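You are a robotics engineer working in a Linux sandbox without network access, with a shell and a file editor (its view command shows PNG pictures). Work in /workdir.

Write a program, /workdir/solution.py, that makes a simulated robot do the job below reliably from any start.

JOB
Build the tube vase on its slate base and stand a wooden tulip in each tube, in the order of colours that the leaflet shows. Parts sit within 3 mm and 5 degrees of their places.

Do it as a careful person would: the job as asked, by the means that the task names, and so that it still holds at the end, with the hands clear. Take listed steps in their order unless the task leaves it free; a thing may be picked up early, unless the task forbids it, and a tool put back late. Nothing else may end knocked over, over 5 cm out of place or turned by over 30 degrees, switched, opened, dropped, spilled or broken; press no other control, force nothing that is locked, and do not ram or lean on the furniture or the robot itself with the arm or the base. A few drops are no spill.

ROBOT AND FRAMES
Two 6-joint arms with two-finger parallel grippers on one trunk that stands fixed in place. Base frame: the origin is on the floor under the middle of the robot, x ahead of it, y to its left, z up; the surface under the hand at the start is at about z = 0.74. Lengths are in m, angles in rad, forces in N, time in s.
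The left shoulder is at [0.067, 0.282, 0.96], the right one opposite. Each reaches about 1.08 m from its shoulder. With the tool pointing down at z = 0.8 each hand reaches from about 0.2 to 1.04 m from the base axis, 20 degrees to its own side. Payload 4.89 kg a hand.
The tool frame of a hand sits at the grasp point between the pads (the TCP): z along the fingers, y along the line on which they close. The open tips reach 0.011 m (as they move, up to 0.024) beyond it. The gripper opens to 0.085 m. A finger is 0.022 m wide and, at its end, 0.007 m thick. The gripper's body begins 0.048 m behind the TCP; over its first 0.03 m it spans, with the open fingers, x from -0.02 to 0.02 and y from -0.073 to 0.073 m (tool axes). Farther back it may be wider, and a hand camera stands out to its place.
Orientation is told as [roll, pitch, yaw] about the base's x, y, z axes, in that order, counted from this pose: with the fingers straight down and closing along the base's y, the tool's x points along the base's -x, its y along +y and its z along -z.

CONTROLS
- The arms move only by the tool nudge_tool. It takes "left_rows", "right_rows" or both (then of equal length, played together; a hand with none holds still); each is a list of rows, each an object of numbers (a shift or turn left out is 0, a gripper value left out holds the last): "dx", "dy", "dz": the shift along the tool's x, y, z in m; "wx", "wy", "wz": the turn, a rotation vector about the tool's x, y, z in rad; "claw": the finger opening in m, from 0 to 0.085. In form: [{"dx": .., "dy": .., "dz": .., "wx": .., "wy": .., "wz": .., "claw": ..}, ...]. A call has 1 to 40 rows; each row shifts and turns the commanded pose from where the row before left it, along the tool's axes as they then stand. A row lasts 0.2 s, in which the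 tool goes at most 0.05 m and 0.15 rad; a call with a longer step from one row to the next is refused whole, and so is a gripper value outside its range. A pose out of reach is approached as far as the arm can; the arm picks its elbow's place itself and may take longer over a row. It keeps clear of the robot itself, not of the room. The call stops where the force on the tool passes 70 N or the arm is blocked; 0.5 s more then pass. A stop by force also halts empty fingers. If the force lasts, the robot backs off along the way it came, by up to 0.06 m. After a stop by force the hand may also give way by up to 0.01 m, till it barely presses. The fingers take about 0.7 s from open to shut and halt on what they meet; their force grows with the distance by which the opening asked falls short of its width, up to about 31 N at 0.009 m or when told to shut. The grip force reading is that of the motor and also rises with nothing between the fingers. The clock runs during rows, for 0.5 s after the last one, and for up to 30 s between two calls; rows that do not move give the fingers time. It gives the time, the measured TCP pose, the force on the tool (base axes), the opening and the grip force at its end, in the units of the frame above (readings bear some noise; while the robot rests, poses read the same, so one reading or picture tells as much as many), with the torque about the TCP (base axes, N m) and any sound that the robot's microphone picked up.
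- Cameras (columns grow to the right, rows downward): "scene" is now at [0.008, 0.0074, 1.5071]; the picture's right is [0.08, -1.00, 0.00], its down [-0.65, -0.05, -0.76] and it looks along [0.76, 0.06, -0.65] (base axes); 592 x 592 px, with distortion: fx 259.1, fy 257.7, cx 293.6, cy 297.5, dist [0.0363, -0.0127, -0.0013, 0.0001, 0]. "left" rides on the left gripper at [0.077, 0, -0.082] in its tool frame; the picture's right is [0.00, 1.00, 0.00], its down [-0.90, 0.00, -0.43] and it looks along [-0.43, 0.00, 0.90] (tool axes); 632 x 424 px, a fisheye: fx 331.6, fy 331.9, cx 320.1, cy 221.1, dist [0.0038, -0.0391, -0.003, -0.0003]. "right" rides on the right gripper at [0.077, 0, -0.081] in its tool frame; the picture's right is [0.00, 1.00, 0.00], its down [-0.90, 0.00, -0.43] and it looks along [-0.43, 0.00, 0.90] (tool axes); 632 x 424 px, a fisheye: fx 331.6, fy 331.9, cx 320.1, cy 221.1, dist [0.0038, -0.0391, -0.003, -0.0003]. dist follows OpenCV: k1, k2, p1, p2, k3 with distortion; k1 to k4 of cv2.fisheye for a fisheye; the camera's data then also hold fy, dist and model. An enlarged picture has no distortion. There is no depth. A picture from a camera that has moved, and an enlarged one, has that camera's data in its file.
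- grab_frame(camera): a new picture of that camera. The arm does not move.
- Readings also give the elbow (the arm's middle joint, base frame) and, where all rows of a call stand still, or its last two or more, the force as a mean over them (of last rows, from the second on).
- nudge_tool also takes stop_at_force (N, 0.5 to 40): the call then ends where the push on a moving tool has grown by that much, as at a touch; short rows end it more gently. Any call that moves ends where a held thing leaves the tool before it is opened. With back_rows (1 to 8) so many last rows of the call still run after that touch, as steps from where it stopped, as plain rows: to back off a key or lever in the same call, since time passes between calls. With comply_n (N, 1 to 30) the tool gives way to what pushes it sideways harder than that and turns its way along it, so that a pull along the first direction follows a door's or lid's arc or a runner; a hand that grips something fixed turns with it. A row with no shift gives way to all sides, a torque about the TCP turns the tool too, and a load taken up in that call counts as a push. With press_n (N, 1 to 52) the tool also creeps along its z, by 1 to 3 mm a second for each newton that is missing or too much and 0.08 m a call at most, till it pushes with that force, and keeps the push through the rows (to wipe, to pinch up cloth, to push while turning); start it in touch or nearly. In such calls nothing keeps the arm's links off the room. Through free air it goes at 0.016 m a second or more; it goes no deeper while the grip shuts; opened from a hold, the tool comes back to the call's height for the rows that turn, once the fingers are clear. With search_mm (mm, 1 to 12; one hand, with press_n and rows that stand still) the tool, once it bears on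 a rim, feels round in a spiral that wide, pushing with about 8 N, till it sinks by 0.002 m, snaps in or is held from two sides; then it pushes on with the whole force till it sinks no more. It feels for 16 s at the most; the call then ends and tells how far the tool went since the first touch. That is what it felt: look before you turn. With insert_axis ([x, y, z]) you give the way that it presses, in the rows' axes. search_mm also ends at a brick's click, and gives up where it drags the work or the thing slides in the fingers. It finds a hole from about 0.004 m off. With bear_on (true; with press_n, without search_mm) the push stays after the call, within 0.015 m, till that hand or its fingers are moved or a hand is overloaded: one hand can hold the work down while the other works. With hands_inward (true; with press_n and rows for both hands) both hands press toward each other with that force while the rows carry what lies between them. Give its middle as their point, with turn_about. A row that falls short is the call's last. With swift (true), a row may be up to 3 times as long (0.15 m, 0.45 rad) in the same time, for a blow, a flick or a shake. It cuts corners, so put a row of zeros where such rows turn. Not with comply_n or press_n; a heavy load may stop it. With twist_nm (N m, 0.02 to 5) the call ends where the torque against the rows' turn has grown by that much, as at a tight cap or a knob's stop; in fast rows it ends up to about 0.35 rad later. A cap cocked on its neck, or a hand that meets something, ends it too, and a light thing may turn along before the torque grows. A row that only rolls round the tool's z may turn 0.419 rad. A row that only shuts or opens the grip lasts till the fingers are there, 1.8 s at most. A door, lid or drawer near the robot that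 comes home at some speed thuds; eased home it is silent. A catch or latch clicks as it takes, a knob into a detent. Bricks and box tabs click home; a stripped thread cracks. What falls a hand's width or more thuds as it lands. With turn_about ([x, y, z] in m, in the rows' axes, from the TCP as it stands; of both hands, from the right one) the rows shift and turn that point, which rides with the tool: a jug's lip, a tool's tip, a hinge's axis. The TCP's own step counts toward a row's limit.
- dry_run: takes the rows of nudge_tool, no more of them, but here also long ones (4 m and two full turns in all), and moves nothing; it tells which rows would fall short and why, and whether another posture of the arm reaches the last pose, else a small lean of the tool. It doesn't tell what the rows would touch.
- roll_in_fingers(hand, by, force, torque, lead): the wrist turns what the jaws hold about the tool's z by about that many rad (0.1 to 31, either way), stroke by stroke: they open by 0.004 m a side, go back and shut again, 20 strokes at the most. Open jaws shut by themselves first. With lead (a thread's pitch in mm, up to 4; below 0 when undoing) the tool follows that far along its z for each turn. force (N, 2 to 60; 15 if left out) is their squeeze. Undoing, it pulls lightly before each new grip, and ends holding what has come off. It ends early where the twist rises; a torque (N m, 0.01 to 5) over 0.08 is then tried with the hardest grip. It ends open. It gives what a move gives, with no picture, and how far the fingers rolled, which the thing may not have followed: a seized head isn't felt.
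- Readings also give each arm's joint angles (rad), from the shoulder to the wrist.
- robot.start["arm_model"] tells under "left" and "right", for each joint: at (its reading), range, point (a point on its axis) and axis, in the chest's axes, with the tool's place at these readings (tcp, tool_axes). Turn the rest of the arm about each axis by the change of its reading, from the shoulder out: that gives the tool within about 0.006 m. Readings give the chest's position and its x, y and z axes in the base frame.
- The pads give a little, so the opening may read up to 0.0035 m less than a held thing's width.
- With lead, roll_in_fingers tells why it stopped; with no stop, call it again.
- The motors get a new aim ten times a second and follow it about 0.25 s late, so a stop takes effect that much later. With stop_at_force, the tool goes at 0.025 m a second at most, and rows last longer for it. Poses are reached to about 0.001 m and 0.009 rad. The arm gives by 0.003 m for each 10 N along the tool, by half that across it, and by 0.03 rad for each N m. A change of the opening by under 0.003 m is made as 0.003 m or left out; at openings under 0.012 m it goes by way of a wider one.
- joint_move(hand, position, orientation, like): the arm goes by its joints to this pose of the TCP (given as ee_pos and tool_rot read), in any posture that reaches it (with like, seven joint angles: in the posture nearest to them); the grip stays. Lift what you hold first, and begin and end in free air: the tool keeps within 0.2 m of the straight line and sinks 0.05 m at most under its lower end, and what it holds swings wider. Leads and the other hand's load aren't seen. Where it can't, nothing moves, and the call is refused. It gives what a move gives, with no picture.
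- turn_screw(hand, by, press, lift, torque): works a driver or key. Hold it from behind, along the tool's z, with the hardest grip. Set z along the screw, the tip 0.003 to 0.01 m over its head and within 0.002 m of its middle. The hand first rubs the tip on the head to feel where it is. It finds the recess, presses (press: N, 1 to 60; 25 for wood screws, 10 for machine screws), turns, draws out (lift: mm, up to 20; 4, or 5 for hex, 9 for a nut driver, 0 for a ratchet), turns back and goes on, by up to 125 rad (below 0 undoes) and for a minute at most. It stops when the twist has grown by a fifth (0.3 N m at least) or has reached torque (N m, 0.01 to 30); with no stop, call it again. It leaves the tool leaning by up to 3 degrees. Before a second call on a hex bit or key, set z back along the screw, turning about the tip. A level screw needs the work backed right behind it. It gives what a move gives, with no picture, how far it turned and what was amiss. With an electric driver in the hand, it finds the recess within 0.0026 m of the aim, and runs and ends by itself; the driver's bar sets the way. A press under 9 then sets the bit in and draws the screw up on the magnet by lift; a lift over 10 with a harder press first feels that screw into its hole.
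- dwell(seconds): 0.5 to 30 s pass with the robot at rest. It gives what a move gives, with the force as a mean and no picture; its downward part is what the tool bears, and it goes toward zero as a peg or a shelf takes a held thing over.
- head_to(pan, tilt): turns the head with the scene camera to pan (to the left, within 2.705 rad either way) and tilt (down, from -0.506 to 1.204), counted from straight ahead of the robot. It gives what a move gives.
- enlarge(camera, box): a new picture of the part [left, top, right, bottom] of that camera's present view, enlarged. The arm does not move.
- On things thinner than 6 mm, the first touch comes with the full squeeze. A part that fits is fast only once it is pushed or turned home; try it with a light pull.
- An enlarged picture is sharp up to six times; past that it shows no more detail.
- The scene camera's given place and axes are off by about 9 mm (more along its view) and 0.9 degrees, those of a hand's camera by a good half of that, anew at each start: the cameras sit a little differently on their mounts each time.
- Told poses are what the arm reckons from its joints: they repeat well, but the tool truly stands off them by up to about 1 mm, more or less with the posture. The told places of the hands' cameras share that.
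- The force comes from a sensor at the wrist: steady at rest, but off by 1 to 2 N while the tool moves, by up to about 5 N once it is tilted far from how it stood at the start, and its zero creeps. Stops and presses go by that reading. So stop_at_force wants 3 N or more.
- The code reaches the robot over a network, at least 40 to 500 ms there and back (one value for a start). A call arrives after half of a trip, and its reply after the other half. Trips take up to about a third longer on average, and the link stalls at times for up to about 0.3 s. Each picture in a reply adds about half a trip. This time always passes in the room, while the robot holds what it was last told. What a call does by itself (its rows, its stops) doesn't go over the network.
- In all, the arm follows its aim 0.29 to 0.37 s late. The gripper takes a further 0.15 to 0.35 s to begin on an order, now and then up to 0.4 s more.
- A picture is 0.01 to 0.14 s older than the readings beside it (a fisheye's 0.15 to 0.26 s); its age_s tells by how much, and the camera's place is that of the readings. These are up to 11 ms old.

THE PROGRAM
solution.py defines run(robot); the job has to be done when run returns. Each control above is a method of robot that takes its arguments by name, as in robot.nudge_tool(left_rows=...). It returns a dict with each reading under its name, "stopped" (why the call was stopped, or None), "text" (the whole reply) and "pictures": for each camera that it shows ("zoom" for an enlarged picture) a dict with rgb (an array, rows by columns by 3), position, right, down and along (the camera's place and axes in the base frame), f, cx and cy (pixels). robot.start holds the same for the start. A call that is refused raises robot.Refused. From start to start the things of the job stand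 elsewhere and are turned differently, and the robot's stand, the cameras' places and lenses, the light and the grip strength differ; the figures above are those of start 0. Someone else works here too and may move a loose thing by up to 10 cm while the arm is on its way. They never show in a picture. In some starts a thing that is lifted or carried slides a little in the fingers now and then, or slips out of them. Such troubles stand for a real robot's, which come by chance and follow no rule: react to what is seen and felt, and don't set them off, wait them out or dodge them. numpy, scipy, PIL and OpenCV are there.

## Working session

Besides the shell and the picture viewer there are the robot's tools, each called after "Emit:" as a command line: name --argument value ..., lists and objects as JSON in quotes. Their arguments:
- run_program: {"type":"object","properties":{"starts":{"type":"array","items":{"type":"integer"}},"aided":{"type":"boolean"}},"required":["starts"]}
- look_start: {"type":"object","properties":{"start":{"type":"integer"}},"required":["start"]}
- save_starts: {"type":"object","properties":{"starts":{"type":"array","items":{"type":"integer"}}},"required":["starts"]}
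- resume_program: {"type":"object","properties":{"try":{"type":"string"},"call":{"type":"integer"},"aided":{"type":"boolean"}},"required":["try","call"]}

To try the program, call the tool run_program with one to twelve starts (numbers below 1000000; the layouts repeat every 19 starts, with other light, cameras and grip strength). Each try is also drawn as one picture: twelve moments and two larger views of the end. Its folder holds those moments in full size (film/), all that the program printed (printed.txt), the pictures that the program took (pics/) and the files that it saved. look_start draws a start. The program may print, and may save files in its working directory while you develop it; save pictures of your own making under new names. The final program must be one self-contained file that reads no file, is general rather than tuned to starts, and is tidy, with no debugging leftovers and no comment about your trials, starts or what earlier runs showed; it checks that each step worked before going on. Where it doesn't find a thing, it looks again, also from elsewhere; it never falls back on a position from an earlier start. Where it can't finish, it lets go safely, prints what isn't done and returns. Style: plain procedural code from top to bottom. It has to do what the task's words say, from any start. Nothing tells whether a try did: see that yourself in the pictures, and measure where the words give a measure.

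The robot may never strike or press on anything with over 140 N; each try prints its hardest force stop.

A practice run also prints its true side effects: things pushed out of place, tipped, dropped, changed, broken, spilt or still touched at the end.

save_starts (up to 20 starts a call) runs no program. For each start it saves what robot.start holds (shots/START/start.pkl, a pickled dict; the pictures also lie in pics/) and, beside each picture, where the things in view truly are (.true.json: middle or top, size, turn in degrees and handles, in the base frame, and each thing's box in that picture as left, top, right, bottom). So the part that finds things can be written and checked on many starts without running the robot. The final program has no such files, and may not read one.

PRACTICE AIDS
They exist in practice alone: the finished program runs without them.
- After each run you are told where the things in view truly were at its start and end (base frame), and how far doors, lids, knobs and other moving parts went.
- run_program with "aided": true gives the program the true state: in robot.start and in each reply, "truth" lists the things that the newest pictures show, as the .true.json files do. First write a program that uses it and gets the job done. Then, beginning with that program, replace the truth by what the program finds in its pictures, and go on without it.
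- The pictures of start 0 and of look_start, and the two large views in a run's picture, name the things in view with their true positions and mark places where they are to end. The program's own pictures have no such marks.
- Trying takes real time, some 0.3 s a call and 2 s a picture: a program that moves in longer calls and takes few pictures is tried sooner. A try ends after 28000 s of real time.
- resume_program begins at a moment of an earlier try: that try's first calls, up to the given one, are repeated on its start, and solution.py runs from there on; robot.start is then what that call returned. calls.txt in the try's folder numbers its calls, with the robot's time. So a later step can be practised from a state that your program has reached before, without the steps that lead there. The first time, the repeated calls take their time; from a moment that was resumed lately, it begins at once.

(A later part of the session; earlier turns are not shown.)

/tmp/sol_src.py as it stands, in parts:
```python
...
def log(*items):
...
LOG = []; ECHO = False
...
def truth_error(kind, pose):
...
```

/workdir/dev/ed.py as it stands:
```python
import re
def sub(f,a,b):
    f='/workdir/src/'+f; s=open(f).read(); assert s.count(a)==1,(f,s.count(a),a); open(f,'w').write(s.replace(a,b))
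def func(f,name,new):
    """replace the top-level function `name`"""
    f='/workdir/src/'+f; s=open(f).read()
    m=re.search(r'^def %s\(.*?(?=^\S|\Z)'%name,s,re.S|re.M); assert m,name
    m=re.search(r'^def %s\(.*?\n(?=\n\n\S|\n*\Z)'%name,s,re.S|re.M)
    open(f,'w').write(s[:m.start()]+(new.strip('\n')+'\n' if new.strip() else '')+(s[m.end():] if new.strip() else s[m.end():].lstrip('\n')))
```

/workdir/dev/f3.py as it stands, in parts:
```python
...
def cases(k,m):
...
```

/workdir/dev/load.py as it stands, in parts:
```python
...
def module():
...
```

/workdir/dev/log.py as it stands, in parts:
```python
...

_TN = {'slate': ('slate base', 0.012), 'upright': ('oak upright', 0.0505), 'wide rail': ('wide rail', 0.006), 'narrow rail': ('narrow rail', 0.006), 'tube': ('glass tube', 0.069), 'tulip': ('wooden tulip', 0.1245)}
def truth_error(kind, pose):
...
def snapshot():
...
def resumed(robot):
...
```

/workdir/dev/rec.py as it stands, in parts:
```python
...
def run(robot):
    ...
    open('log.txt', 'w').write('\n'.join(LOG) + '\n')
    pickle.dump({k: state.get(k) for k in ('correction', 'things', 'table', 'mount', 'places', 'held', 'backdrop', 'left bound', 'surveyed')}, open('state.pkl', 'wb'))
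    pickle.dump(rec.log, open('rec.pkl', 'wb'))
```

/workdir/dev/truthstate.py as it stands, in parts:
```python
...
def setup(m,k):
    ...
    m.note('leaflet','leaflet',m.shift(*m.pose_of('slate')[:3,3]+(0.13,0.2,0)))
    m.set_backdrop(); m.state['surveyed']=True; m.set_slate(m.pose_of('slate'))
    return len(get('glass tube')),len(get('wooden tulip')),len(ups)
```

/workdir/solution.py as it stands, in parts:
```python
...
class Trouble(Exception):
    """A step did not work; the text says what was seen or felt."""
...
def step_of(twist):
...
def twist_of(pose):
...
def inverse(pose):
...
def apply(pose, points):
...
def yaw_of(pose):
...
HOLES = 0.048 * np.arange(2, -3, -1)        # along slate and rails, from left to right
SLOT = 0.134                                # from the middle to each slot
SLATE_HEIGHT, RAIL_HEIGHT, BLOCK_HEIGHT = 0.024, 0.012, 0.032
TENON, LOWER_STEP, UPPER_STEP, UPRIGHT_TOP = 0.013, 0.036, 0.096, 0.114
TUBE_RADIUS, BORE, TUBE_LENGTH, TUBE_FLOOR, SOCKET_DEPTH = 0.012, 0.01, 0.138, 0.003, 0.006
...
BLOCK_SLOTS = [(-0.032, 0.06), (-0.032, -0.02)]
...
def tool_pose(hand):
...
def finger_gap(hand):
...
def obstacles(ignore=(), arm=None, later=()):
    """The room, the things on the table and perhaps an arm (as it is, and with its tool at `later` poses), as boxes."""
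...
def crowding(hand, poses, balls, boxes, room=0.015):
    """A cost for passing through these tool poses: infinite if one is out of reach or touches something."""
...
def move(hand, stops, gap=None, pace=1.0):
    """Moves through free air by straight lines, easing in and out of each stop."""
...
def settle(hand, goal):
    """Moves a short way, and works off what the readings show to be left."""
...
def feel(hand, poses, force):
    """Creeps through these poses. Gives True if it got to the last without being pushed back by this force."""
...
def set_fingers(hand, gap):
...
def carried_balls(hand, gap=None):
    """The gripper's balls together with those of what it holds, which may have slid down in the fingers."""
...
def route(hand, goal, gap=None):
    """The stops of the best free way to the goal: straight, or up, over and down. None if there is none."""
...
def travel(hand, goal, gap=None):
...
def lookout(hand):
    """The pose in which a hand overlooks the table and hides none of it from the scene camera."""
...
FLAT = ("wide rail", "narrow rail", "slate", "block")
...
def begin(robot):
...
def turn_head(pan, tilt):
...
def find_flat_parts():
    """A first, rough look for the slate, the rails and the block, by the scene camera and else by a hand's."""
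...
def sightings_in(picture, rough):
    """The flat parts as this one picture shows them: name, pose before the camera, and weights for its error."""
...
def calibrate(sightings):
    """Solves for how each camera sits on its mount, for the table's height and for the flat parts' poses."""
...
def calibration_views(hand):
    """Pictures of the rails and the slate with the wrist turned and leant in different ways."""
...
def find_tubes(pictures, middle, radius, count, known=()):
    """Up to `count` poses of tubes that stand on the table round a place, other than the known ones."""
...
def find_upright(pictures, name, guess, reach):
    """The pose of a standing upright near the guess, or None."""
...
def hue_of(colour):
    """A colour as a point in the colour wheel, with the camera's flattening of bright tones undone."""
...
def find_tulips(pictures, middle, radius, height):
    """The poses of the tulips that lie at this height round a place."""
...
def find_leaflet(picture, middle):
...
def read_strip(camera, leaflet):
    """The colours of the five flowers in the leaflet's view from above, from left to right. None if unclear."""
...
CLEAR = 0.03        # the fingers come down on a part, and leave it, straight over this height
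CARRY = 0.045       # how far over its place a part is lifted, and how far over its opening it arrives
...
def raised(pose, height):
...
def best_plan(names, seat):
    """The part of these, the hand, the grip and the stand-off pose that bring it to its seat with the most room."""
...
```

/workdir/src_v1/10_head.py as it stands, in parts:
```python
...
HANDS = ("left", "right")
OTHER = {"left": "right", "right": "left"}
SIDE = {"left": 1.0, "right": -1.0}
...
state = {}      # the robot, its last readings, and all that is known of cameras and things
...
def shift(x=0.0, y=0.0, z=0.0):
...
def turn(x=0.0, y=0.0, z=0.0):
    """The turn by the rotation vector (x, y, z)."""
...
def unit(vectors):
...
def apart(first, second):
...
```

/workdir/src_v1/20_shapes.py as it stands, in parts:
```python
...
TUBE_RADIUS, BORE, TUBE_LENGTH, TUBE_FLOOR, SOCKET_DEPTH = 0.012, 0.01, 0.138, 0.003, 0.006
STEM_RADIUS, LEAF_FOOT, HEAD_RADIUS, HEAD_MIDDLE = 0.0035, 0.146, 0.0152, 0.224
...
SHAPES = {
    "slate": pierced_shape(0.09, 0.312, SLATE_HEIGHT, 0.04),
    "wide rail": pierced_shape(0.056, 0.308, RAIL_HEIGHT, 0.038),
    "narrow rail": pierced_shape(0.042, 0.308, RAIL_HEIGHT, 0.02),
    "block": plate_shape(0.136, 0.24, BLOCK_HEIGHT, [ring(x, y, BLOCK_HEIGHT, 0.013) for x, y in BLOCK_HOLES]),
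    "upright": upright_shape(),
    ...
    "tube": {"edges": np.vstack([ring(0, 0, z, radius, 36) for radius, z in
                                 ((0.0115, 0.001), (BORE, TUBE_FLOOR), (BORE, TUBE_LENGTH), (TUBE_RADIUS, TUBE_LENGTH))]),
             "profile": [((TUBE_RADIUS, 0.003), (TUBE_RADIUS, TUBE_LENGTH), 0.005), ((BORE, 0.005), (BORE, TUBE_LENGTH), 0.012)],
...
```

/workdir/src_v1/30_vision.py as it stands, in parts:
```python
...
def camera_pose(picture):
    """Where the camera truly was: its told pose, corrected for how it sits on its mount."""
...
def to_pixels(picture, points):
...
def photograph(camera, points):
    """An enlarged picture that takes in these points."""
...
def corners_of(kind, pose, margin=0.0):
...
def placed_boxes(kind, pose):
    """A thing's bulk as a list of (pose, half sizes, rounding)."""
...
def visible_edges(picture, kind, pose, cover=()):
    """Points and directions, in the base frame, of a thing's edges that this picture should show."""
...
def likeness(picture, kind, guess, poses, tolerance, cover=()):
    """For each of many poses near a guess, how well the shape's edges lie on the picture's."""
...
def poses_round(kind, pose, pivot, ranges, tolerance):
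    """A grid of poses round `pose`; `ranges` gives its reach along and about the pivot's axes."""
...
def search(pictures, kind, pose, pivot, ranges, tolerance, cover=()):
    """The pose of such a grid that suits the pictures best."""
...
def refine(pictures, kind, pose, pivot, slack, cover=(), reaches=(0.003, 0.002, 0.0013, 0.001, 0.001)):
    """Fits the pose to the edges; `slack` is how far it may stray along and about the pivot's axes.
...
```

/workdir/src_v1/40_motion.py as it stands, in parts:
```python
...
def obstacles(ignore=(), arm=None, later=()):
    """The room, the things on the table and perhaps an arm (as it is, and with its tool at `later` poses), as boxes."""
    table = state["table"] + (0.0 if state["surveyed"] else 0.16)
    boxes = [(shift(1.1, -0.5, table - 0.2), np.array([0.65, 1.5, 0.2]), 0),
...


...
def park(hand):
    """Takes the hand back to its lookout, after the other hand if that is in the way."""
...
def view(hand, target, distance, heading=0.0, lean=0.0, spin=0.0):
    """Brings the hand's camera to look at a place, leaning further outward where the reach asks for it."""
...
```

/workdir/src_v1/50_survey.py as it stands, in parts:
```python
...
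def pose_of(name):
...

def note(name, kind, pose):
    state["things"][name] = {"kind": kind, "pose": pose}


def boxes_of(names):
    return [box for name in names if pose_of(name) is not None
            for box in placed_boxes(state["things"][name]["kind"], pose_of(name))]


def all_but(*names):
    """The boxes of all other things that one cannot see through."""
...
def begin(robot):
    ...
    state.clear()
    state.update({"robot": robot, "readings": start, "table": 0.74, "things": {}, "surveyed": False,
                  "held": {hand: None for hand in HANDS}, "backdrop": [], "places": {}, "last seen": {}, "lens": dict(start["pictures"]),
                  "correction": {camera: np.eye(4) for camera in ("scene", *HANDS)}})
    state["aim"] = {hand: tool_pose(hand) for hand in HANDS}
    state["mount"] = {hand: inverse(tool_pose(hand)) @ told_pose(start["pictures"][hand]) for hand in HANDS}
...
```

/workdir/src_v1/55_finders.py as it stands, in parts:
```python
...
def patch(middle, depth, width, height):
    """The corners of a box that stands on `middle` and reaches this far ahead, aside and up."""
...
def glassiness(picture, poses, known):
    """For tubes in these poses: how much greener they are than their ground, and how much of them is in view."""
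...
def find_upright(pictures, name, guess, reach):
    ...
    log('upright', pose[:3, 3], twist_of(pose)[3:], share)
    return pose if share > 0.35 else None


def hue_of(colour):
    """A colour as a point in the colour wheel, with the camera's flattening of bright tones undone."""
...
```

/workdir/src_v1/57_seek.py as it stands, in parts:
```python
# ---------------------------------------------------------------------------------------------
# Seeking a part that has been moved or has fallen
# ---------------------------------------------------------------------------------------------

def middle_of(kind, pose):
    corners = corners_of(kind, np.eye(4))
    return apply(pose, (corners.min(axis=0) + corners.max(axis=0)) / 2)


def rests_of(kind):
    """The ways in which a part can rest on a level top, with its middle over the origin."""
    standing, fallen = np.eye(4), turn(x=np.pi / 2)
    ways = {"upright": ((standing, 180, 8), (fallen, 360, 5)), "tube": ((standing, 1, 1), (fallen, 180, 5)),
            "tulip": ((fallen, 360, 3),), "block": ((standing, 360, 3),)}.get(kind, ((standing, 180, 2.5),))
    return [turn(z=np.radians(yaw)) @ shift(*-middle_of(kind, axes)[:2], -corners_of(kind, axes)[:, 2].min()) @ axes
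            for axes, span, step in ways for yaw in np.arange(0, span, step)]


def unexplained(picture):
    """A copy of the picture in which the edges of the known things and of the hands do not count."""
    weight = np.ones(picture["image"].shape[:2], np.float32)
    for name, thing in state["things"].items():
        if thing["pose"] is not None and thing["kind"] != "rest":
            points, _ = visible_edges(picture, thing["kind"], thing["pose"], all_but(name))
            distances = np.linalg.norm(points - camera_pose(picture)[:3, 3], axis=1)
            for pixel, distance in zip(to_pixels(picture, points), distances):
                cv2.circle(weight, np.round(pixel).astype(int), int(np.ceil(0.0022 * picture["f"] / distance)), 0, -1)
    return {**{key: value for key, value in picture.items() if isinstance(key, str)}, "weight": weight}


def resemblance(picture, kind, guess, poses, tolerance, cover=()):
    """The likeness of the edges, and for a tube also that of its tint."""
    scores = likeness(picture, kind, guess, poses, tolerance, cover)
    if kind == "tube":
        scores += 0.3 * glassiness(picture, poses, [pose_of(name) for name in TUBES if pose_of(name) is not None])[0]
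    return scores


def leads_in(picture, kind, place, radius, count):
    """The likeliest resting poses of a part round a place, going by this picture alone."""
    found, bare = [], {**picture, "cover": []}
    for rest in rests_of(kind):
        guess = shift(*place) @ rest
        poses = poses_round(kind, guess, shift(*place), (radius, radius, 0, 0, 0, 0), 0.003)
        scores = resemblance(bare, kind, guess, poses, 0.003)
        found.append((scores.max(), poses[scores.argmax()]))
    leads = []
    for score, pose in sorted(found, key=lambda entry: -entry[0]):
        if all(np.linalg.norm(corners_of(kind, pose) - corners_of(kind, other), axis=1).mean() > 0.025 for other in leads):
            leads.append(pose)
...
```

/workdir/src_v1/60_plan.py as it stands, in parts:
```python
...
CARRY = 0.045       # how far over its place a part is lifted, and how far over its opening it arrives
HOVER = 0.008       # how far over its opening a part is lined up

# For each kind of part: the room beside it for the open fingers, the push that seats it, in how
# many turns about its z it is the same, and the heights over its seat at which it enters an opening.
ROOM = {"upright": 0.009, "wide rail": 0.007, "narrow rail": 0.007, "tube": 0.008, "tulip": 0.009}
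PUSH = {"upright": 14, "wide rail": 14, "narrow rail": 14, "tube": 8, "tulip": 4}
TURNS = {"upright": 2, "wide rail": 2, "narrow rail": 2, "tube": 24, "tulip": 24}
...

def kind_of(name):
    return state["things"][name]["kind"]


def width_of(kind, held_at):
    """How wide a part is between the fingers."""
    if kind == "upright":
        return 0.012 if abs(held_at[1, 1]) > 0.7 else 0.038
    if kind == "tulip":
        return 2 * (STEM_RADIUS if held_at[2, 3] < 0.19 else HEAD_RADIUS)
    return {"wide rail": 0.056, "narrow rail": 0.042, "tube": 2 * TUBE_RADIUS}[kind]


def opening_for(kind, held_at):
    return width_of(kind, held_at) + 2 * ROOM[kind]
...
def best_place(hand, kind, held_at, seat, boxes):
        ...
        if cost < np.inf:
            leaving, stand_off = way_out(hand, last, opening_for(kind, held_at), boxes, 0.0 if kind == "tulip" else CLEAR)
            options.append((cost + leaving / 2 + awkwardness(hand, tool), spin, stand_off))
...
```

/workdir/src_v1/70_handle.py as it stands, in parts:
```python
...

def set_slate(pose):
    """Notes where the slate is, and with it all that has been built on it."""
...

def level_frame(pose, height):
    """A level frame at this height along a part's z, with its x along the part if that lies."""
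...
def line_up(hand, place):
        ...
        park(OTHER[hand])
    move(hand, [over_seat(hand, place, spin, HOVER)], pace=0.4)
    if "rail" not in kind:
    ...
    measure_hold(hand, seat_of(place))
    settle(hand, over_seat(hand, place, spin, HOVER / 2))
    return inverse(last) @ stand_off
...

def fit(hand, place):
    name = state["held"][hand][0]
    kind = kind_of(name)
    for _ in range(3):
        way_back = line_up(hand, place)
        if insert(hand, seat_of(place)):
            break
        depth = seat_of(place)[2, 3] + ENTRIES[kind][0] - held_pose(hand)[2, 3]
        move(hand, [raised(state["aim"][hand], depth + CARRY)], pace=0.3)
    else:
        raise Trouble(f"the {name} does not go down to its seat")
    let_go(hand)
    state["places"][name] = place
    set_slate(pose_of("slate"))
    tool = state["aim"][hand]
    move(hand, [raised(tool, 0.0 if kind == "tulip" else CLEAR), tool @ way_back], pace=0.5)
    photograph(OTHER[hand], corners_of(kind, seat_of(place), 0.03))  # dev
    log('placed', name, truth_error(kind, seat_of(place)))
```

```bash
cd /workdir/dev && python - <<'E'
from ed import *
sub('20_shapes.py','(0.0115, 0.001), (BORE','(0.0113, 0.001), (BORE')
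sub('40_motion.py','''table = state["table"] + (0.0 if state["surveyed"] else 0.16)''','''table = state["table"] + state["keep over"]''')
sub('50_survey.py','''"things": {}, "surveyed": False,''','''"things": {}, "keep over": 0.16,''')
sub('50_survey.py','''"backdrop": [], "places": {}, "last seen": {}, "lens": dict(start["pictures"]),
''','''"backdrop": [], "places": {}, "last seen": {},
                  "taken from": {}, "colours": {}, "lens": dict(start["pictures"]),
''')
sub('50_survey.py','''def boxes_of(names):''','''def lose(name, kind, pose):
    """Notes that a thing has to be sought, and where it was last."""
    note(name, kind, None)
    state["last seen"][name] = pose


def boxes_of(names):''')
sub('50_survey.py','''def note(name, kind, pose):''','''def kind_of(name):
    return state["things"][name]["kind"]


def note(name, kind, pose):''')
sub('50_survey.py','''placed_boxes(state["things"][name]["kind"], pose_of(name))]''','''placed_boxes(kind_of(name), pose_of(name))]''')
func('60_plan.py','kind_of','')
sub('55_finders.py','return pose if share > 0.35 else None\n\n\ndef hue_of','return pose if share > 0.6 else None\n\n\ndef hue_of')
func('60_plan.py','width_of','''
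def width_of(kind, held_at):
    """How wide a part is between the fingers."""
    if kind == "upright":
        return 0.012 if abs(held_at[1, 1]) > 0.7 else 0.038
    return {"wide rail": 0.056, "narrow rail": 0.042, "tube": 2 * TUBE_RADIUS, "tulip": 2 * STEM_RADIUS}[kind]
''')
func('60_plan.py','opening_for','''
def opening_for(kind, held_at, leaving=False):
    """How far the fingers open round a part; they leave a tulip widely, because it then leans on the rim of its tube."""
    return 0.045 if leaving and kind == "tulip" else width_of(kind, held_at) + 2 * ROOM[kind]
''')
sub('60_plan.py','way_out(hand, last, opening_for(kind, held_at), boxes,','way_out(hand, last, opening_for(kind, held_at, leaving=True), boxes,')
sub('60_plan.py','''HOVER = 0.008       # how far over its opening a part is lined up
''','')
sub('60_plan.py','''# For each kind of part: the room beside it for the open fingers, the push that seats it, in how
# many turns about its z it is the same, and the heights over its seat at which it enters an opening.
''','''# For each kind of part: the room beside it for the open fingers, how far over its opening it is lined up,
# the push that seats it, in how many turns about its z it is the same, and the heights over its seat at
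# which it enters an opening.
''')
sub('60_plan.py','PUSH = {','HOVER = {"upright": 0.008, "wide rail": 0.008, "narrow rail": 0.008, "tube": 0.008, "tulip": 0.018}\nPUSH = {')
sub('70_handle.py','over_seat(hand, place, spin, HOVER)]','over_seat(hand, place, spin, HOVER[kind])]')
sub('70_handle.py','over_seat(hand, place, spin, HOVER / 2))','over_seat(hand, place, spin, HOVER[kind] / 2))')
E
python - <<'E'
s=open('/workdir/src/57_seek.py').read()
head=s[:s.index('def rests_of')]
open('/workdir/src/57_seek.py','w').write(head+'''def rests_of(kind):
    """The ways in which a part can rest on a level top, with its middle over the origin."""
    standing, fallen = np.eye(4), turn(x=np.pi / 2)
    ways = {"upright": ((standing, 180, 8), (fallen, 360, 5)), "tube": ((standing, 1, 1), (fallen, 180, 5)),
            "tulip": ((fallen, 360, 3),), "block": ((standing, 360, 3),)}.get(kind, ((standing, 180, 2.5),))
    return [turn(z=np.radians(yaw - 90)) @ shift(*-middle_of(kind, axes)[:2], -corners_of(kind, axes)[:, 2].min()) @ axes
            for axes, span, step in ways for yaw in np.arange(0, span, step)]


def unexplained(picture):
    """A copy of the picture in which the edges of the known things do not count."""
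    weight = np.ones(picture["image"].shape[:2], np.float32)
    for name in state["things"]:
        if pose_of(name) is not None and name != "rest":
            points, _ = visible_edges(picture, kind_of(name), pose_of(name), all_but(name))
            distances = np.linalg.norm(points - camera_pose(picture)[:3, 3], axis=1)
            for pixel, distance in zip(to_pixels(picture, points), distances):
                cv2.circle(weight, np.round(pixel).astype(int), int(np.ceil(0.0022 * picture["f"] / distance)), 0, -1)
    return {**{key: value for key, value in picture.items() if isinstance(key, str)}, "weight": weight}


def resemblance(picture, kind, guess, poses, tolerance, cover=()):
    """The likeness of the edges, and for a tube also that of its tint."""
    scores = likeness(picture, kind, guess, poses, tolerance, cover)
    if kind == "tube":
        scores += 0.25 * glassiness(picture, poses, [pose_of(name) for name in TUBES if pose_of(name) is not None])[0]
    return scores


def best_of(kind, scored, count):
    """The best few of these (score, pose) pairs that are not nearly the same."""
    kept = []
    for _, pose in sorted(scored, key=lambda pair: -pair[0]):
        if all(np.linalg.norm(middle_of(kind, pose) - middle_of(kind, other)) > 0.015 or abs(pose[:3, 2] @ other[:3, 2]) < 0.95 for other in kept):
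            kept.append(pose)
    return kept[:count]


def leads_in(picture, kind, place, radius):
    """The likeliest resting poses of a part round a place, going by this picture alone."""
    scored, bare = [], {**picture, "cover": []}
    for rest in rests_of(kind):
        guess = shift(*place) @ rest
        poses = poses_round(kind, guess, shift(*place), (radius, radius, 0, 0, 0, 0), 0.003)
        scores = resemblance(bare, kind, guess, poses, 0.003)
        scored.append((scores.max(), poses[scores.argmax()]))
    return best_of(kind, scored, 3)


def fit_freely(pictures, kind, pose):
    """Fits a pose that may be a little off in any way. Gives how like the part it looks, and the pose."""
    cover, pivot = all_but(), pose @ shift(*middle_of(kind, np.eye(4)))
    spin = 0.0 if "profile" in SHAPES[kind] else 1.0
    ranges = (0.003, 0.003, 0.005, 0.04, 0.04, 0.2 * spin) if kind in SLENDER else (0.003, 0.005, 0.003, 0.02, 0.1, 0.02)
    pose = search(pictures, kind, pose, pivot, ranges, 0.0015, cover)
    pose, _, _ = refine(pictures, kind, pose, pivot, np.array([0.005, 0.005, 0.005, 0.05, 0.05, 0.1 * spin]), cover)
    return np.mean([resemblance(picture, kind, pose, pose[None], 0.001, cover)[0] for picture in pictures]), pose


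def follow_lead(pictures, eye, kind, lead):
    """Settles a lead by all pictures: the part may lie higher, and lean, in ways that look the same from that eye."""
    ray = unit(eye - middle_of(kind, lead))
    lead, across = shift(*0.02 * ray) @ lead, unit(np.cross(ray, lead[:3, 2 if kind in SLENDER else 1]))
    pivot = shift(*middle_of(kind, lead))
    pivot[:3, :3] = np.c_[np.cross(across, ray), across, ray]
    ranges = (0.011, 0.005, 0.045, 0.0 if "profile" in SHAPES[kind] else 0.2, 0.6 if kind in SLENDER else 0.25, 0.05)
    return fit_freely(pictures, kind, search(pictures, kind, lead, pivot, ranges, 0.003, all_but()))


def follow_drop(pictures, kind, last):
    """Looks for a part that has come nearly straight down from where it was last."""
    drop = max(0.0, corners_of(kind, last)[:, 2].min() - state["table"])
    guess = shift(z=-drop / 2) @ last
    ranges = (0.01, 0.01, drop / 2 + 0.005, 0.15, 0.15, 0.0)
    return fit_freely(pictures, kind, search(pictures, kind, guess, shift(*middle_of(kind, guess)), ranges, 0.003, all_but()))


def free_hand_for(place):
    """The empty hand whose shoulder is nearer to a place."""
    return min(HANDS, key=lambda hand: (state["held"][hand] is not None, np.linalg.norm(state["shoulder"][hand] - place)))


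def turned_over(kind, pose):
    middle = middle_of(kind, np.eye(4))
    return pose @ shift(*middle) @ turn(x=np.pi) @ shift(*-middle)


def examine(kind, pose, last):
    """Looks at a supposed part from near by and from several sides. Gives its pose, or None if it is not there."""
    middle, hand = middle_of(kind, pose), free_hand_for(pose[:3, 3])
    pictures = close_ups(kind, pose, ("scene", OTHER[hand]), 0.025)
    for lean in (0.1, 0.55):
        view(hand, middle, 0.28, -SIDE[hand] * np.pi / 2, lean)
        pictures += close_ups(kind, pose, [hand], 0.025)
    park(hand)
    score, pose = fit_freely([unexplained(picture) for picture in pictures], kind, pose)
    if kind == "tube" and pose[2, 2] < 0.7:
        ends = [fit_freely(pictures[2:], kind, end) for end in (pose, turned_over(kind, pose))]
        log('ends', [(end[0], apart(end[1], last)) for end in ends])
        pose = max(ends, key=lambda end: end[0] - 0.2 * apart(end[1], last))[1]
    pose, share, _ = refine(pictures, kind, pose, pose, np.array([0.001, 0.001, 0.001, 0.005, 0.005, 0.005]), all_but())
    log('examined', kind, middle_of(kind, pose), pose[:3, 2], score, share, truth_error(kind, pose))
    if kind == "tulip":
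        state["colour seen"] = flower_colour(pictures, pose)
    return pose if score > 0.15 and share > 0.4 else None


def seek(kind, last):
    """The pose of a lost part, sought round where it was last and then farther off. None if it is nowhere."""
    for ahead, aside in ((0, 0), (0, 0), (-1, 0), (1, 0), (0, -1), (0, 1), (-1, -1), (-1, 1), (1, -1), (1, 1)):
        x, y, _ = middle_of(kind, last) + (0.2 * ahead, 0.26 * aside, 0)
        place = np.array([np.clip(x, 0.6, 1.0), np.clip(y, -0.55, 0.42), state["table"] + 0.01])
        hand, region = free_hand_for(place), patch(place, 0.2, 0.2, 0.1)
        pictures = [photograph(camera, region) for camera in ("scene", OTHER[hand])]
        view(hand, place, 0.42, lean=0.2)
        pictures = [unexplained(picture) for picture in (*pictures, photograph(hand, region))]
        park(hand)
        scored = [follow_drop(pictures, kind, last)]
        scored += [follow_lead(pictures, camera_pose(picture)[:3, 3], kind, lead)
                   for picture in pictures for lead in leads_in(picture, kind, place, 0.16)]
        log('leads', kind, [(round(score, 2), truth_error(kind, pose)) for score, pose in sorted(scored, key=lambda pair: -pair[0])])
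        for pose in best_of(kind, [pair for pair in scored if pair[0] > 0.12], 2):
            pose = examine(kind, pose, last)
            if pose is not None:
                return pose
    return None
''')
s=open('/workdir/src/57_seek.py').read()
s=s.replace('''def middle_of(''','''SLENDER = ("upright", "tube", "tulip")      # the parts that are long along their own z


def middle_of(''',1)
open('/workdir/src/57_seek.py','w').write(s)
E
```

```text
(no output)
```

```bash
cd /workdir/dev && python - <<'E'
from ed import *
sub('57_seek.py','''    if kind == "tulip":
        state["colour seen"] = flower_colour(pictures, pose)
''','')
open('/workdir/src/58_stock.py','w').write('''# ---------------------------------------------------------------------------------------------
# Taking stock
# ---------------------------------------------------------------------------------------------

UPRIGHTS = ("first upright", "second upright")
TUBES = tuple(f"tube {number}" for number in range(1, 6))
TULIPS = tuple(f"tulip {number}" for number in range(1, 6))


def set_slate(pose):
    """Notes where the slate is, and with it all that has been built on it."""
    note("slate", "slate", pose)
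    for name, place in state["places"].items():
        note(name, kind_of(name), pose @ place)
    built = [(kind_of(name), place) for name, place in state["places"].items() if kind_of(name) not in ("tube", "tulip")]
    built.append(("slate", np.eye(4)))
    SHAPES["vase"] = {
        "edges": np.vstack([np.c_[apply(place, SHAPES[kind]["edges"][:, :3]), SHAPES[kind]["edges"][:, 3:] @ place[:3, :3].T]
                            for kind, place in built]),
        "boxes": np.vstack([SHAPES[kind]["boxes"] + np.r_[place[:3, 3], 0, 0, 0, 0] for kind, place in built])}


def set_backdrop():
    """Keeps the arms out of the space behind the farthest part, where other things stand and overhang."""
    far = max([corners_of("tube", pose_of(name))[:, 0].max() for name in TUBES] + [pose_of("slate")[0, 3] + 0.13])
    state["backdrop"] = [(shift(far + room + 0.2, -0.3, state["table"] + height), np.array([0.2, 0.8, half]), 0)
                         for room, height, half in ((0.028, 0.12, 0.12), (0.0, 0.285, 0.045))]


def level_frame(pose, height):
    """A level frame at this height along a part's z, with its x along the part if that lies."""
    lies = abs(pose[2, 2]) < 0.5
    return shift(*apply(pose, (0, 0, height))) @ turn(z=np.arctan2(pose[1, 2], pose[0, 2]) if lies else yaw_of(pose))


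def spot(cameras, name, reach):
    """Looks at a thing from where these cameras are. True if it is within `reach` of where it was thought to be."""
    kind, guess = "vase" if name == "slate" else kind_of(name), pose_of(name)
    cover = all_but(name, *state["places"]) if kind == "vase" else all_but(name)
    pictures = close_ups(kind, guess, cameras, reach + 0.005)
    pivot = level_frame(guess, 0.1 if kind == "tulip" else 0.0)
    turning = 0.0 if kind == "tube" and guess[2, 2] > 0.7 else 1.0
    pose = search(pictures, kind, guess, pivot, (reach, reach, 0, 0, 0, turning * 4 * reach), 0.001, cover)
    pose, share, _ = refine(pictures, kind, pose, pivot, np.array([0.005, 0.005, 0.0001, 0.0002, 0.0002, 0.05 * turning]), cover)
    log('spot', name, twist_of(inverse(pivot) @ pose @ inverse(guess) @ pivot) * 1000, share, truth_error(kind, pose))
    if share > 0.45 and kind == "vase":
        set_slate(pose)
    elif share > 0.45:
        note(name, kind, pose)
    return share > 0.45


def find_lost():
    """Seeks all things whose place is not known, with the hands high enough to pass over any of them."""
    held = [load[0] for load in state["held"].values() if load]
    for name in [name for name in state["things"] if pose_of(name) is None and name not in held and name not in state["places"]]:
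        kind, last = "vase" if name == "slate" else kind_of(name), state["last seen"][name]
        state["keep over"] = 0.28 if kind == "vase" else 0.16
        pose = seek(kind, last)
        state["keep over"] = 0.0
        if pose is None:
            raise Trouble(f"the {name} cannot be found")
        if kind == "vase":
            set_slate(shift(*pose[:2, 3], state["table"]) @ turn(z=(yaw_of(pose) + np.pi / 2) % np.pi - np.pi / 2))
        else:
            note(name, kind, pose)
        if kind == "tulip":
            state["colours"][name] = flower_colour(close_ups(kind, pose, ("scene", "left")), pose)


def check_vase():
    """Looks whether the vase still stands where it did, and finds it again if not. Gives True if it has moved."""
    before = pose_of("slate")
    if before is not None and not spot(("scene", *HANDS), "slate", 0.004):
        lose("slate", "slate", before)
        for name in state["places"]:
            note(name, kind_of(name), None)
    find_lost()
    return before is None or apart(before, pose_of("slate")) > 0.003


def take_stock():
    """Looks whether each loose thing still is where it was, and finds those again that are not."""
    for name in ("block", "wide rail", "narrow rail", *UPRIGHTS, *TUBES, *TULIPS):
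        if name not in state["places"] and pose_of(name) is not None and not spot(("scene", *HANDS), name, 0.004):
            lose(name, kind_of(name), pose_of(name))
    find_lost()
    set_backdrop()


def calibrate_cameras():
    """Gives True if the pictures of each hand's camera agree with each other once it is calibrated."""
    slate, block = pose_of("slate")[:3, 3], pose_of("block")[:3, 3]
    pictures = [photograph("scene", patch(slate - (0.1, 0, 0), 0.2, 0.2, 0.03)),
                photograph("scene", patch((slate + block) / 2, 0.2, 0.33, 0.03))]
    for hand in HANDS:
        pictures += calibration_views(hand)
        park(hand)
        pictures.append(photograph(hand, np.vstack([corners_of(name, pose_of(name), 0.02) for name in FLAT])))
    for rough in (True, False, False):
        sightings = [sighting for picture in pictures for sighting in sightings_in(picture, rough)]
        agreed = calibrate(sightings)
    log('calibration', len(agreed), agreed.sum(), state["table"], [twist_of(state["correction"][h]) for h in HANDS])
    cameras = [sighting[0]["camera"] for good, sighting in zip(agreed, sightings) if good]
    return all(cameras.count(hand) >= 6 for hand in HANDS)


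def survey_uprights():
    for name, (x, y) in zip(UPRIGHTS, BLOCK_SLOTS):
        guess = pose_of("block") @ shift(x, y, BLOCK_HEIGHT)
        lose(name, "upright", guess)
        note(name, "upright", find_upright(close_ups("upright", guess, ("scene", "right")), name, guess, 0.006))


def survey_tubes():
    """Finds the tubes from the lookouts, and any that are missing with the right hand at other places."""
    middle, poses = pose_of("block")[:3, 3] + (0.02, 0.1, 0), []
    region = patch(middle, 0.28, 0.3, TUBE_LENGTH)
    for heading in (None, 0.0, 1.2, -0.6):
        if heading is not None:
            view("right", middle, 0.5, heading, 0.8, heading)
        poses += find_tubes([photograph(camera, region) for camera in ("scene", *HANDS)], middle, 0.38, 5 - len(poses), poses)
        if len(poses) == 5:
            break
    park("right")
    for name, pose in itertools.zip_longest(TUBES, poses):
        lose(name, "tube", shift(*middle))
        note(name, "tube", pose)


def survey_tulips():
    """Finds the tulips and the rest on which they lie, if need be with the left hand right over them."""
    middle = pose_of("slate")[:3, 3] + (-0.08, 0.32, 0.029)
    for distance in (None, 0.4):
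        if distance is not None:
            view("left", middle, distance)
        pictures = [photograph(camera, patch(middle, 0.21, 0.21, 0.02)) for camera in ("scene", "left")]
        poses = find_tulips(pictures, middle, 0.27, middle[2])[:5]
        if len(poses) == 5:
            break
    park("left")
    if len(poses) < 3:
        raise Trouble("the tulips cannot be found")
    middle = np.mean([middle_of("tulip", pose) for pose in poses], axis=0)
    heading = np.median([np.arctan2(pose[1, 2], pose[0, 2]) for pose in poses])
    note("rest", "rest", shift(*middle[:2], state["table"]) @ turn(z=heading))
    state["left bound"] = max(state["left bound"], middle[1] + 0.26)
    for name, pose in itertools.zip_longest(TULIPS, poses):
        lose(name, "tulip", poses[0])
        if pose is not None:
            note(name, "tulip", pose)
            state["colours"][name] = flower_colour(pictures, pose)


def read_leaflet():
    """Finds the leaflet and reads the order of the colours, by the scene camera and else by a hand's."""
    foot = pose_of("slate")[:3, 3] + (0.13, 0.2, 0)
    for camera in ("scene", *HANDS):
        if camera != "scene":
            view(camera, foot + (0.06, 0, 0.12), 0.5, lean=0.9)
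        leaflet = find_leaflet(photograph(camera, patch(foot + (0.06, 0, 0), 0.1, 0.3, 0.28)), foot)
        state["wanted"] = None if leaflet is None else read_strip(camera, leaflet)
        if camera != "scene":
            park(camera)
        if state["wanted"] is not None:
            return note("leaflet", "leaflet", leaflet)
    raise Trouble("the order of the colours cannot be read from the leaflet")


def survey():
    for hand in HANDS:
        park(hand)
    turn_head(0.0, 0.65)
    for _ in range(3):
        state["things"].clear()
        find_flat_parts()
        if calibrate_cameras():
            break
    else:
        raise Trouble("the cameras' pictures do not agree with each other")
    set_slate(pose_of("slate"))
    read_leaflet()
    survey_uprights()
    survey_tubes()
    survey_tulips()
    find_lost()
    set_backdrop()
    state["keep over"] = 0.0


''')
for f in ('set_slate','level_frame','spot'): func('70_handle.py',f,'')
func('70_handle.py','pick','''
def lift_clear(hand):
    """Goes up till the fingers and their load are free of everything, and inward where the reach asks for it."""
    start, balls, boxes = state["aim"][hand], carried_balls(hand), obstacles()
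    inward = unit(state["shoulder"][hand][:2] - start[:2, 3])
    for pull, height in itertools.product((0.0, 0.02, 0.06), np.arange(CARRY, 0.2, 0.015)):
        goal = shift(*pull * inward, height) @ start
        if crowding(hand, [goal], balls, boxes) < np.inf:
            return move(hand, [goal], pace=0.4)
    raise Trouble(f"the {hand} hand has no free way up")


def pick(name, hand, held_at, stand_off):
    kind, opening = kind_of(name), opening_for(kind_of(name), held_at)
    park(OTHER[hand])
    travel(hand, stand_off, opening)
    for reach in (0.012, 0.004):
        if not spot([hand], name, reach):
            raise Trouble(f"the {name} is no longer where it was")
        tool = pose_of(name) @ held_at
        settle(hand, raised(tool, CLEAR))
    if not feel(hand, [raised(tool, height) for height in (0.025, 0.02, 0.015, 0.011, 0.008, 0.005, 0.003, 0.0015, 0.0)], 6):
        log('stopped', (tool_pose(hand) - tool)[:3, 3])
        if apart(tool_pose(hand), tool) > 0.003:
            raise Trouble(f"the fingers met something on their way down to the {name}")
    set_fingers(hand, 0.0)
    log('gap', finger_gap(hand), state["readings"][hand + "_grip_force"], state["readings"][hand + "_wrist_force"])
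    try:
        check_grip(hand, name, width_of(kind, held_at))
    except Trouble:
        set_fingers(hand, opening)
        raise
    slip = twist_of(inverse(tool_pose(hand)) @ tool)
    state["held"][hand] = (name, step_of(slip * (1, 0, 1, 0, 1, 0)) @ inverse(held_at))
    state["taken from"][name] = pose_of(name)
    note(name, kind, None)
    lift_clear(hand)
    check_grip(hand, name, width_of(kind, held_at))
''')
func('70_handle.py','let_go','''
def is_seated(cameras, name, place):
    """Looks whether a part that has been let go sits on its seat; a tulip may lean there as its tube allows."""
    kind, seat, cover = kind_of(name), seat_of(place), all_but(name)
    pictures = close_ups(kind, seat, cameras, 0.03 if kind == "tulip" else 0.015)
    beside, lean = (0.007, 0.1) if kind == "tulip" else (0.002, 0.015)
    pivot = seat @ shift(*middle_of(kind, np.eye(4)))
    pose = search(pictures, kind, seat, pivot, (beside, beside, 0.007, lean, lean, 0), 0.001, cover)
    pose, share, _ = refine(pictures, kind, pose, pivot, np.array([0.001, 0.001, 0.003, 0.01, 0.01, 0.005]), cover)
    off = inverse(seat) @ pose
    log('seated', name, off[:3, 3] * 1000, np.degrees(np.arccos(min(1, off[2, 2]))), share, truth_error(kind, pose))
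    return share > 0.4 and abs(off[2, 3]) < (0.008 if kind == "tulip" else 0.004)


def set_seated(name, place):
    state["places"][name] = place
    set_slate(pose_of("slate"))
''')
func('70_handle.py','fit','''
def fit(hand, place):
    name = state["held"][hand][0]
    kind = kind_of(name)
    for _ in range(3):
        way_back = line_up(hand, place)
        if insert(hand, seat_of(place)):
            break
        lift_clear(hand)
    else:
        raise Trouble(f"the {name} does not go down to its seat")
    set_fingers(hand, opening_for(kind, inverse(state["held"][hand][1]), leaving=True))
    state["held"][hand] = None
    lose(name, kind, seat_of(place))
    tool = state["aim"][hand]
    move(hand, [raised(tool, 0.0 if kind == "tulip" else CLEAR), tool @ way_back], pace=0.5)
    if not is_seated(("scene", *HANDS), name, place):
        raise Trouble(f"the {name} has not stayed on its seat")
    set_seated(name, place)
''')
open('/workdir/src/80_run.py','w').write('''

# ---------------------------------------------------------------------------------------------
# Going on after a step went wrong
# ---------------------------------------------------------------------------------------------

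def clear_hands():
    """Lets things come to rest, notes what has left the fingers, and takes both hands to their lookouts."""
    state["readings"] = state["robot"].dwell(seconds=1.5)
    for hand in HANDS:
        state["aim"][hand] = tool_pose(hand)
        if state["held"][hand] and finger_gap(hand) < 0.003:
            name = state["held"][hand][0]
            lose(name, kind_of(name), held_pose(hand))
            state["held"][hand] = None
        if tool_pose(hand)[2, 3] < state["table"] + 0.2 or route(hand, lookout(hand)) is None and finger_gap(hand) < 0.08:
            lift_clear(hand)
    for hand in HANDS:
        park(hand)


def put_back(hand):
    """Sets the held part down where it was taken from, or else below the hand's way there."""
    name, hold = state["held"][hand]
    kind, origin = kind_of(name), state["taken from"][name]
    for height in (CARRY, 0.08, 0.12):
        goal = raised(origin @ inverse(hold), height)
        if route(hand, goal) is not None:
            break
    travel(hand, goal)
    feel(hand, [raised(goal, -depth) for depth in np.arange(0.003, height + 0.01, 0.003)], 4)
    set_fingers(hand, finger_gap(hand) + 2 * ROOM[kind])
    note(name, kind, held_pose(hand))
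    state["held"][hand] = None
    clear_hands()


def recover(kind, place):
    """Finds out how things stand now. A part that is still held stays so only if the vase has been moved."""
    clear_hands()
    for name in state["things"]:
        if kind_of(name) == kind and pose_of(name) is None and not any(state["held"].values()) and is_open(place):
            if apart(state["last seen"][name], seat_of(place)) < 0.2 and is_seated(("scene", *HANDS), name, place):
                set_seated(name, place)
    if not check_vase():
        for hand in HANDS:
            if state["held"][hand]:
                put_back(hand)
    take_stock()


# ---------------------------------------------------------------------------------------------
# The job
# ---------------------------------------------------------------------------------------------

# The leaflet's steps: what they are called, the kind of part, and its place in the slate's frame.
ORDINALS = ("first", "second", "third", "fourth", "fifth")
STEPS = ([(f"the {side} upright", "upright", shift(0, SIDE[side] * SLOT, SLATE_HEIGHT)) for side in HANDS]
         + [("the wide rail", "wide rail", shift(z=SLATE_HEIGHT + LOWER_STEP)),
            ("the narrow rail", "narrow rail", shift(z=SLATE_HEIGHT + UPPER_STEP))]
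         + [(f"the {ordinal} tube from the left", "tube", shift(0, y, SLATE_HEIGHT - SOCKET_DEPTH))
            for ordinal, y in zip(ORDINALS, HOLES)]
         + [(f"the {ordinal} tulip from the right", "tulip", shift(0, y, SLATE_HEIGHT - SOCKET_DEPTH + TUBE_FLOOR))
            for ordinal, y in zip(ORDINALS, HOLES[::-1])])


def is_open(place):
    return not any(np.allclose(place, taken) for taken in state["places"].values())


def parts_for(kind, place):
    """The loose parts that may go to a place. The tulips are shared out by how their colours match the leaflet's."""
    names = [name for name in state["things"] if kind_of(name) == kind and name not in state["places"]]
    if kind != "tulip":
        return names
    empty = [(y, dot) for y, dot in zip(HOLES, state["wanted"]) if is_open(shift(0, y, place[2, 3]))]
    unlike = [[np.sum((hue_of(dot) - hue_of(state["colours"][name])) ** 2) for name in names] for _, dot in empty]
    return [names[index] for (y, _), index in zip(empty, linear_sum_assignment(unlike)[1]) if np.isclose(y, place[1, 3])]


def add_part(kind, place):
    holding = [hand for hand in HANDS if state["held"][hand]]
    if holding:
        return fit(holding[0], place)
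    plan = best_plan(parts_for(kind, place), seat_of(place))
    if plan is None:
        raise Trouble(f"no hand can bring a {kind} from where it lies to its place")
    pick(*plan)
    fit(plan[1], place)


def carry_out(title, kind, place):
    """Does one step. Gives False if it keeps going wrong."""
    for attempt in range(6):
        try:
            if attempt > 0:
                recover(kind, place)
            if is_open(place):
                add_part(kind, place)
            return True
        except Trouble as trouble:
            log('TROUBLE', str(trouble))
            print(f"Setting {title}: {trouble}.")
    return False


def run(robot):
    try:
        if not resumed(robot):  # dev
            begin(robot)
            survey()
        set_slate(pose_of("slate"))  # dev
        for title, kind, place in STEPS:
            if not is_open(place): continue  # dev
            snapshot()  # dev
            if not carry_out(title, kind, place):
                break
    except (Trouble, robot.Refused) as trouble:
        print(f"Stopped: {trouble}.")
    try:
        clear_hands()
        for hand in HANDS:
            if state["held"][hand]:
                put_back(hand)
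    except (Trouble, robot.Refused) as trouble:
        print(f"The hands could not be taken clear: {trouble}.")
    seated = [place for name, place in state["places"].items() if pose_of(name) is not None and is_seated(("scene", *HANDS), name, place)]
    undone = [title for title, _, place in STEPS if not any(place is other for other in seated)]
    print("Not done: " + ", ".join(undone) + "." if undone else "The vase is built and the tulips stand in the leaflet's order.")
''')
E
sed -i "s/'tulip': ('wooden tulip', 0.1245)}/'tulip': ('wooden tulip', 0.1245), 'vase': ('slate base', 0.012), 'block': ('none', 0)}/" log.py; sed -i "s/'surveyed')/'keep over', 'colours', 'wanted')/" rec.py; sh build.sh; python -m pyflakes ../solution.py 2>/dev/null | head; sed -n '/^def check_grip/,/^def lift_clear/p' ../src/70_handle.py; head -12 ../src/70_handle.py
```

```text
def check_grip(hand, name, width):
    if not width - 0.0045 < finger_gap(hand) < width + 0.0035:
        raise Trouble(f"the fingers are {1000 * finger_gap(hand):.0f} mm apart, and the {name} is {1000 * width:.0f} mm across")


def lift_clear(hand):
# ---------------------------------------------------------------------------------------------
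# Taking a part and fitting it
# ---------------------------------------------------------------------------------------------

def seat_of(place):
    return pose_of("slate") @ place


def check_grip(hand, name, width):
    if not width - 0.0045 < finger_gap(hand) < width + 0.0035:
        raise Trouble(f"the fingers are {1000 * finger_gap(hand):.0f} mm apart, and the {name} is {1000 * width:.0f} mm across")
```

```bash
cd /workdir/dev && python - <<'E'
from ed import *
sub('70_handle.py','''            return move(hand, [goal], pace=0.4)
    raise Trouble(f"the {hand} hand has no free way up")
''','''            return move(hand, [goal], pace=0.4)
''')
sub('70_handle.py','''    lose(name, kind, seat_of(place))
''','''    note(name, kind, seat_of(place))
''')
sub('80_run.py','''        if tool_pose(hand)[2, 3] < state["table"] + 0.2 or route(hand, lookout(hand)) is None and finger_gap(hand) < 0.08:
''','''        if finger_gap(hand) < 0.08:
''')
func('80_run.py','recover','''
def recover(kind, place):
    """Finds out how things stand now. A part that is still held stays so only if the vase has been moved."""
    clear_hands()
    if pose_of("slate") is not None and not any(state["held"].values()):
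        for name in parts_for(kind, place):
            last = state["last seen"][name] if pose_of(name) is None else pose_of(name)
            if is_open(place) and np.hypot(*(last - seat_of(place))[:2, 3]) < 0.04 and is_seated(name, place):
                set_seated(name, place)
    if not check_vase():
        for hand in HANDS:
            if state["held"][hand]:
                put_back(hand)
    take_stock()
''')
sub('80_run.py','is_seated(("scene", *HANDS), name, place)]','is_seated(name, place)]')
sub('70_handle.py','is_seated(("scene", *HANDS), name, place):','is_seated(name, place):')
sub('70_handle.py','def is_seated(cameras, name, place):','def is_seated(name, place):')
sub('70_handle.py','close_ups(kind, seat, cameras, 0.03','close_ups(kind, seat, CAMERAS, 0.03')
sub('10_head.py','OTHER = {','CAMERAS = ("scene", *HANDS)\nOTHER = {')
func('58_stock.py','set_backdrop','''
def set_backdrop():
    """Keeps the arms out of the space behind the farthest part, where other things stand and overhang."""
    tubes = [corners_of("tube", pose_of(name))[:, 0].max() for name in TUBES if pose_of(name) is not None]
    state["far bound"] = max(state["far bound"], pose_of("slate")[0, 3] + 0.13, *tubes)
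    state["backdrop"] = [(shift(state["far bound"] + room + 0.2, -0.3, state["table"] + height), np.array([0.2, 0.8, half]), 0)
                         for room, height, half in ((0.028, 0.12, 0.12), (0.0, 0.285, 0.045))]
''')
sub('50_survey.py','"keep over": 0.16,','"keep over": 0.16, "far bound": 0.0,')
import re,glob
for f in glob.glob('/workdir/src/[2-9]*.py'):
    s=open(f).read().replace('("scene", *HANDS)','CAMERAS'); open(f,'w').write(s)
E
sed -i "s/m.state\['surveyed'\]=True/m.state['keep over']=0.0/" truthstate.py
cat > f7.py <<'E'
# plans for the toppled things of run 017, from their true poses
from f3 import *
def go(k):
    m=module(); m.ECHO=False; out=[]
    for name,kind,was,P,T,h in cases(k,m):
        m.state.update({'keep over':0.0,'far bound':0.0})
        for t in T[:1]:
            # the true pose: best yaw and sense by the pictures
            best=(-9,None)
            for yaw in np.radians(np.arange(0,360,2)):
                pose=m.shift(*t['centre'])@m.turn(z=yaw)@m.turn(x=np.radians(t['tilt']))@m.shift(z=-h)
                s=sum(m.likeness(p,kind,pose,pose[None],0.001)[0] for p in P)-(kind=='tube')*2*m.apart(pose,was)
                if s>best[0]: best=(s,pose)
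            pose=best[1]
            saved=pickle.dumps({k2:m.state[k2] for k2 in ('things','places')})
            m.note(name,kind,pose); m.state['places']={}
            todo=[s for s in m.STEPS if s[1]==kind]
            for title,kd,place in m.STEPS:
                if kd==kind: break
                n=[n for n in m.state['things'] if m.kind_of(n)==kd and n not in m.state['places']][0]; m.state['places'][n]=place
            m.set_slate(m.pose_of('slate')); m.set_backdrop()
            res=[]
            for title,kd,place in (todo[0],todo[-1]):
                p=m.best_plan([name],m.seat_of(place)); res.append('NONE' if p is None else p[1][0]+'%.1f'%float(m.LOG[-1].split()[2]))
            out.append(f"{k} {kind} {t['centre']} axis {np.round(pose[:3,2],2)} {res}")
            m.state.update(pickle.loads(saved))
    return '\n'.join(out)
if __name__=='__main__':
    cv2.setNumThreads(1)
    for l in mp.Pool(2).imap(go,eval(sys.argv[1])): print(l,flush=True)
E
OMP_NUM_THREADS=1 timeout 560 python f7.py "[61,62,64,65,67,68,69,70,71,73,75]"
```

```text
61 tube [1.019, -0.382, 0.752] axis [ 0.98 -0.21  0.  ] ['NONE', 'NONE']
61 upright [0.672, -0.333, 0.786] axis [-0.79  0.03 -0.62] ['NONE', 'NONE']
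61 tulip [0.72, 0.404, 0.774] axis [ 0.99 -0.1  -0.05] ['l0.9', 'l0.8']
62 tube [0.635, -0.256, 0.752] axis [-0.07  1.    0.  ] ['r0.9', 'r1.0']
62 upright [0.719, -0.329, 0.778] axis [0.03 1.   0.  ] ['NONE', 'NONE']
62 tulip [0.713, 0.419, 0.773] axis [ 1.   -0.07 -0.05] ['l1.0', 'l0.9']
64 tube [0.696, 0.06, 0.764] axis [0.85 0.53 0.  ] ['l0.9', 'l0.8']
64 upright [0.828, -0.276, 0.778] axis [0. 1. 0.] ['NONE', 'NONE']
64 tulip [0.791, 0.472, 0.772] axis [ 1.   -0.   -0.03] ['l1.0', 'l0.9']
65 tube [1.044, -0.171, 0.754] axis [0.62 0.79 0.02] ['NONE', 'NONE']
65 upright [0.646, -0.375, 0.746] axis [-0.03 -1.    0.  ] ['NONE', 'NONE']
65 tulip [0.721, 0.457, 0.753] axis [0.98 0.17 0.02] ['NONE', 'NONE']
67 tube [0.949, -0.061, 0.752] axis [1.   0.07 0.  ] ['NONE', 'NONE']
67 upright [0.824, -0.256, 0.778] axis [ 0.69 -0.72  0.  ] ['NONE', 'NONE']
67 tulip [0.747, 0.322, 0.77] axis [1.   0.03 0.  ] ['l0.7', 'l0.7']
68 tube [0.646, -0.275, 0.752] axis [0.24 0.97 0.  ] ['NONE', 'NONE']
68 upright [0.634, -0.306, 0.768] axis [-0.82  0.47  0.33] ['r1.3', 'NONE']
68 tulip [0.72, 0.413, 0.774] axis [ 0.99  0.1  -0.05] ['l1.0', 'l0.9']
69 tube [0.623, -0.333, 0.752] axis [ 0.85 -0.53  0.  ] ['NONE', 'NONE']
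69 upright [0.752, -0.196, 0.778] axis [-0.03  1.    0.  ] ['r0.3', 'r0.4']
70 tube [0.665, -0.241, 0.752] axis [-0.64  0.77  0.  ] ['NONE', 'NONE']
71 tube [1.004, -0.05, 0.752] axis [0.81 0.59 0.  ] ['NONE', 'NONE']
71 upright [0.756, -0.211, 0.778] axis [0.14 0.99 0.  ] ['r0.4', 'r0.6']
71 tulip [0.684, 0.419, 0.774] axis [ 1.   -0.   -0.03] ['l1.0', 'l0.9']
73 tube [0.85, -0.441, 0.752] axis [-0.85 -0.53  0.  ] ['r1.6', 'r1.6']
73 upright [0.727, -0.203, 0.778] axis [-0.03  1.    0.  ] ['r0.3', 'r0.4']
75 tube [0.71, -0.546, 0.771] axis [-0.56 -0.77  0.29] ['r0.8', 'r0.9']
75 upright [0.662, -0.331, 0.783] axis [-0.82  0.14 -0.56] ['NONE', 'l3.8']
75 tulip [0.697, 0.424, 0.769] axis [ 1.   -0.03 -0.02] ['l1.1', 'l1.0']
```

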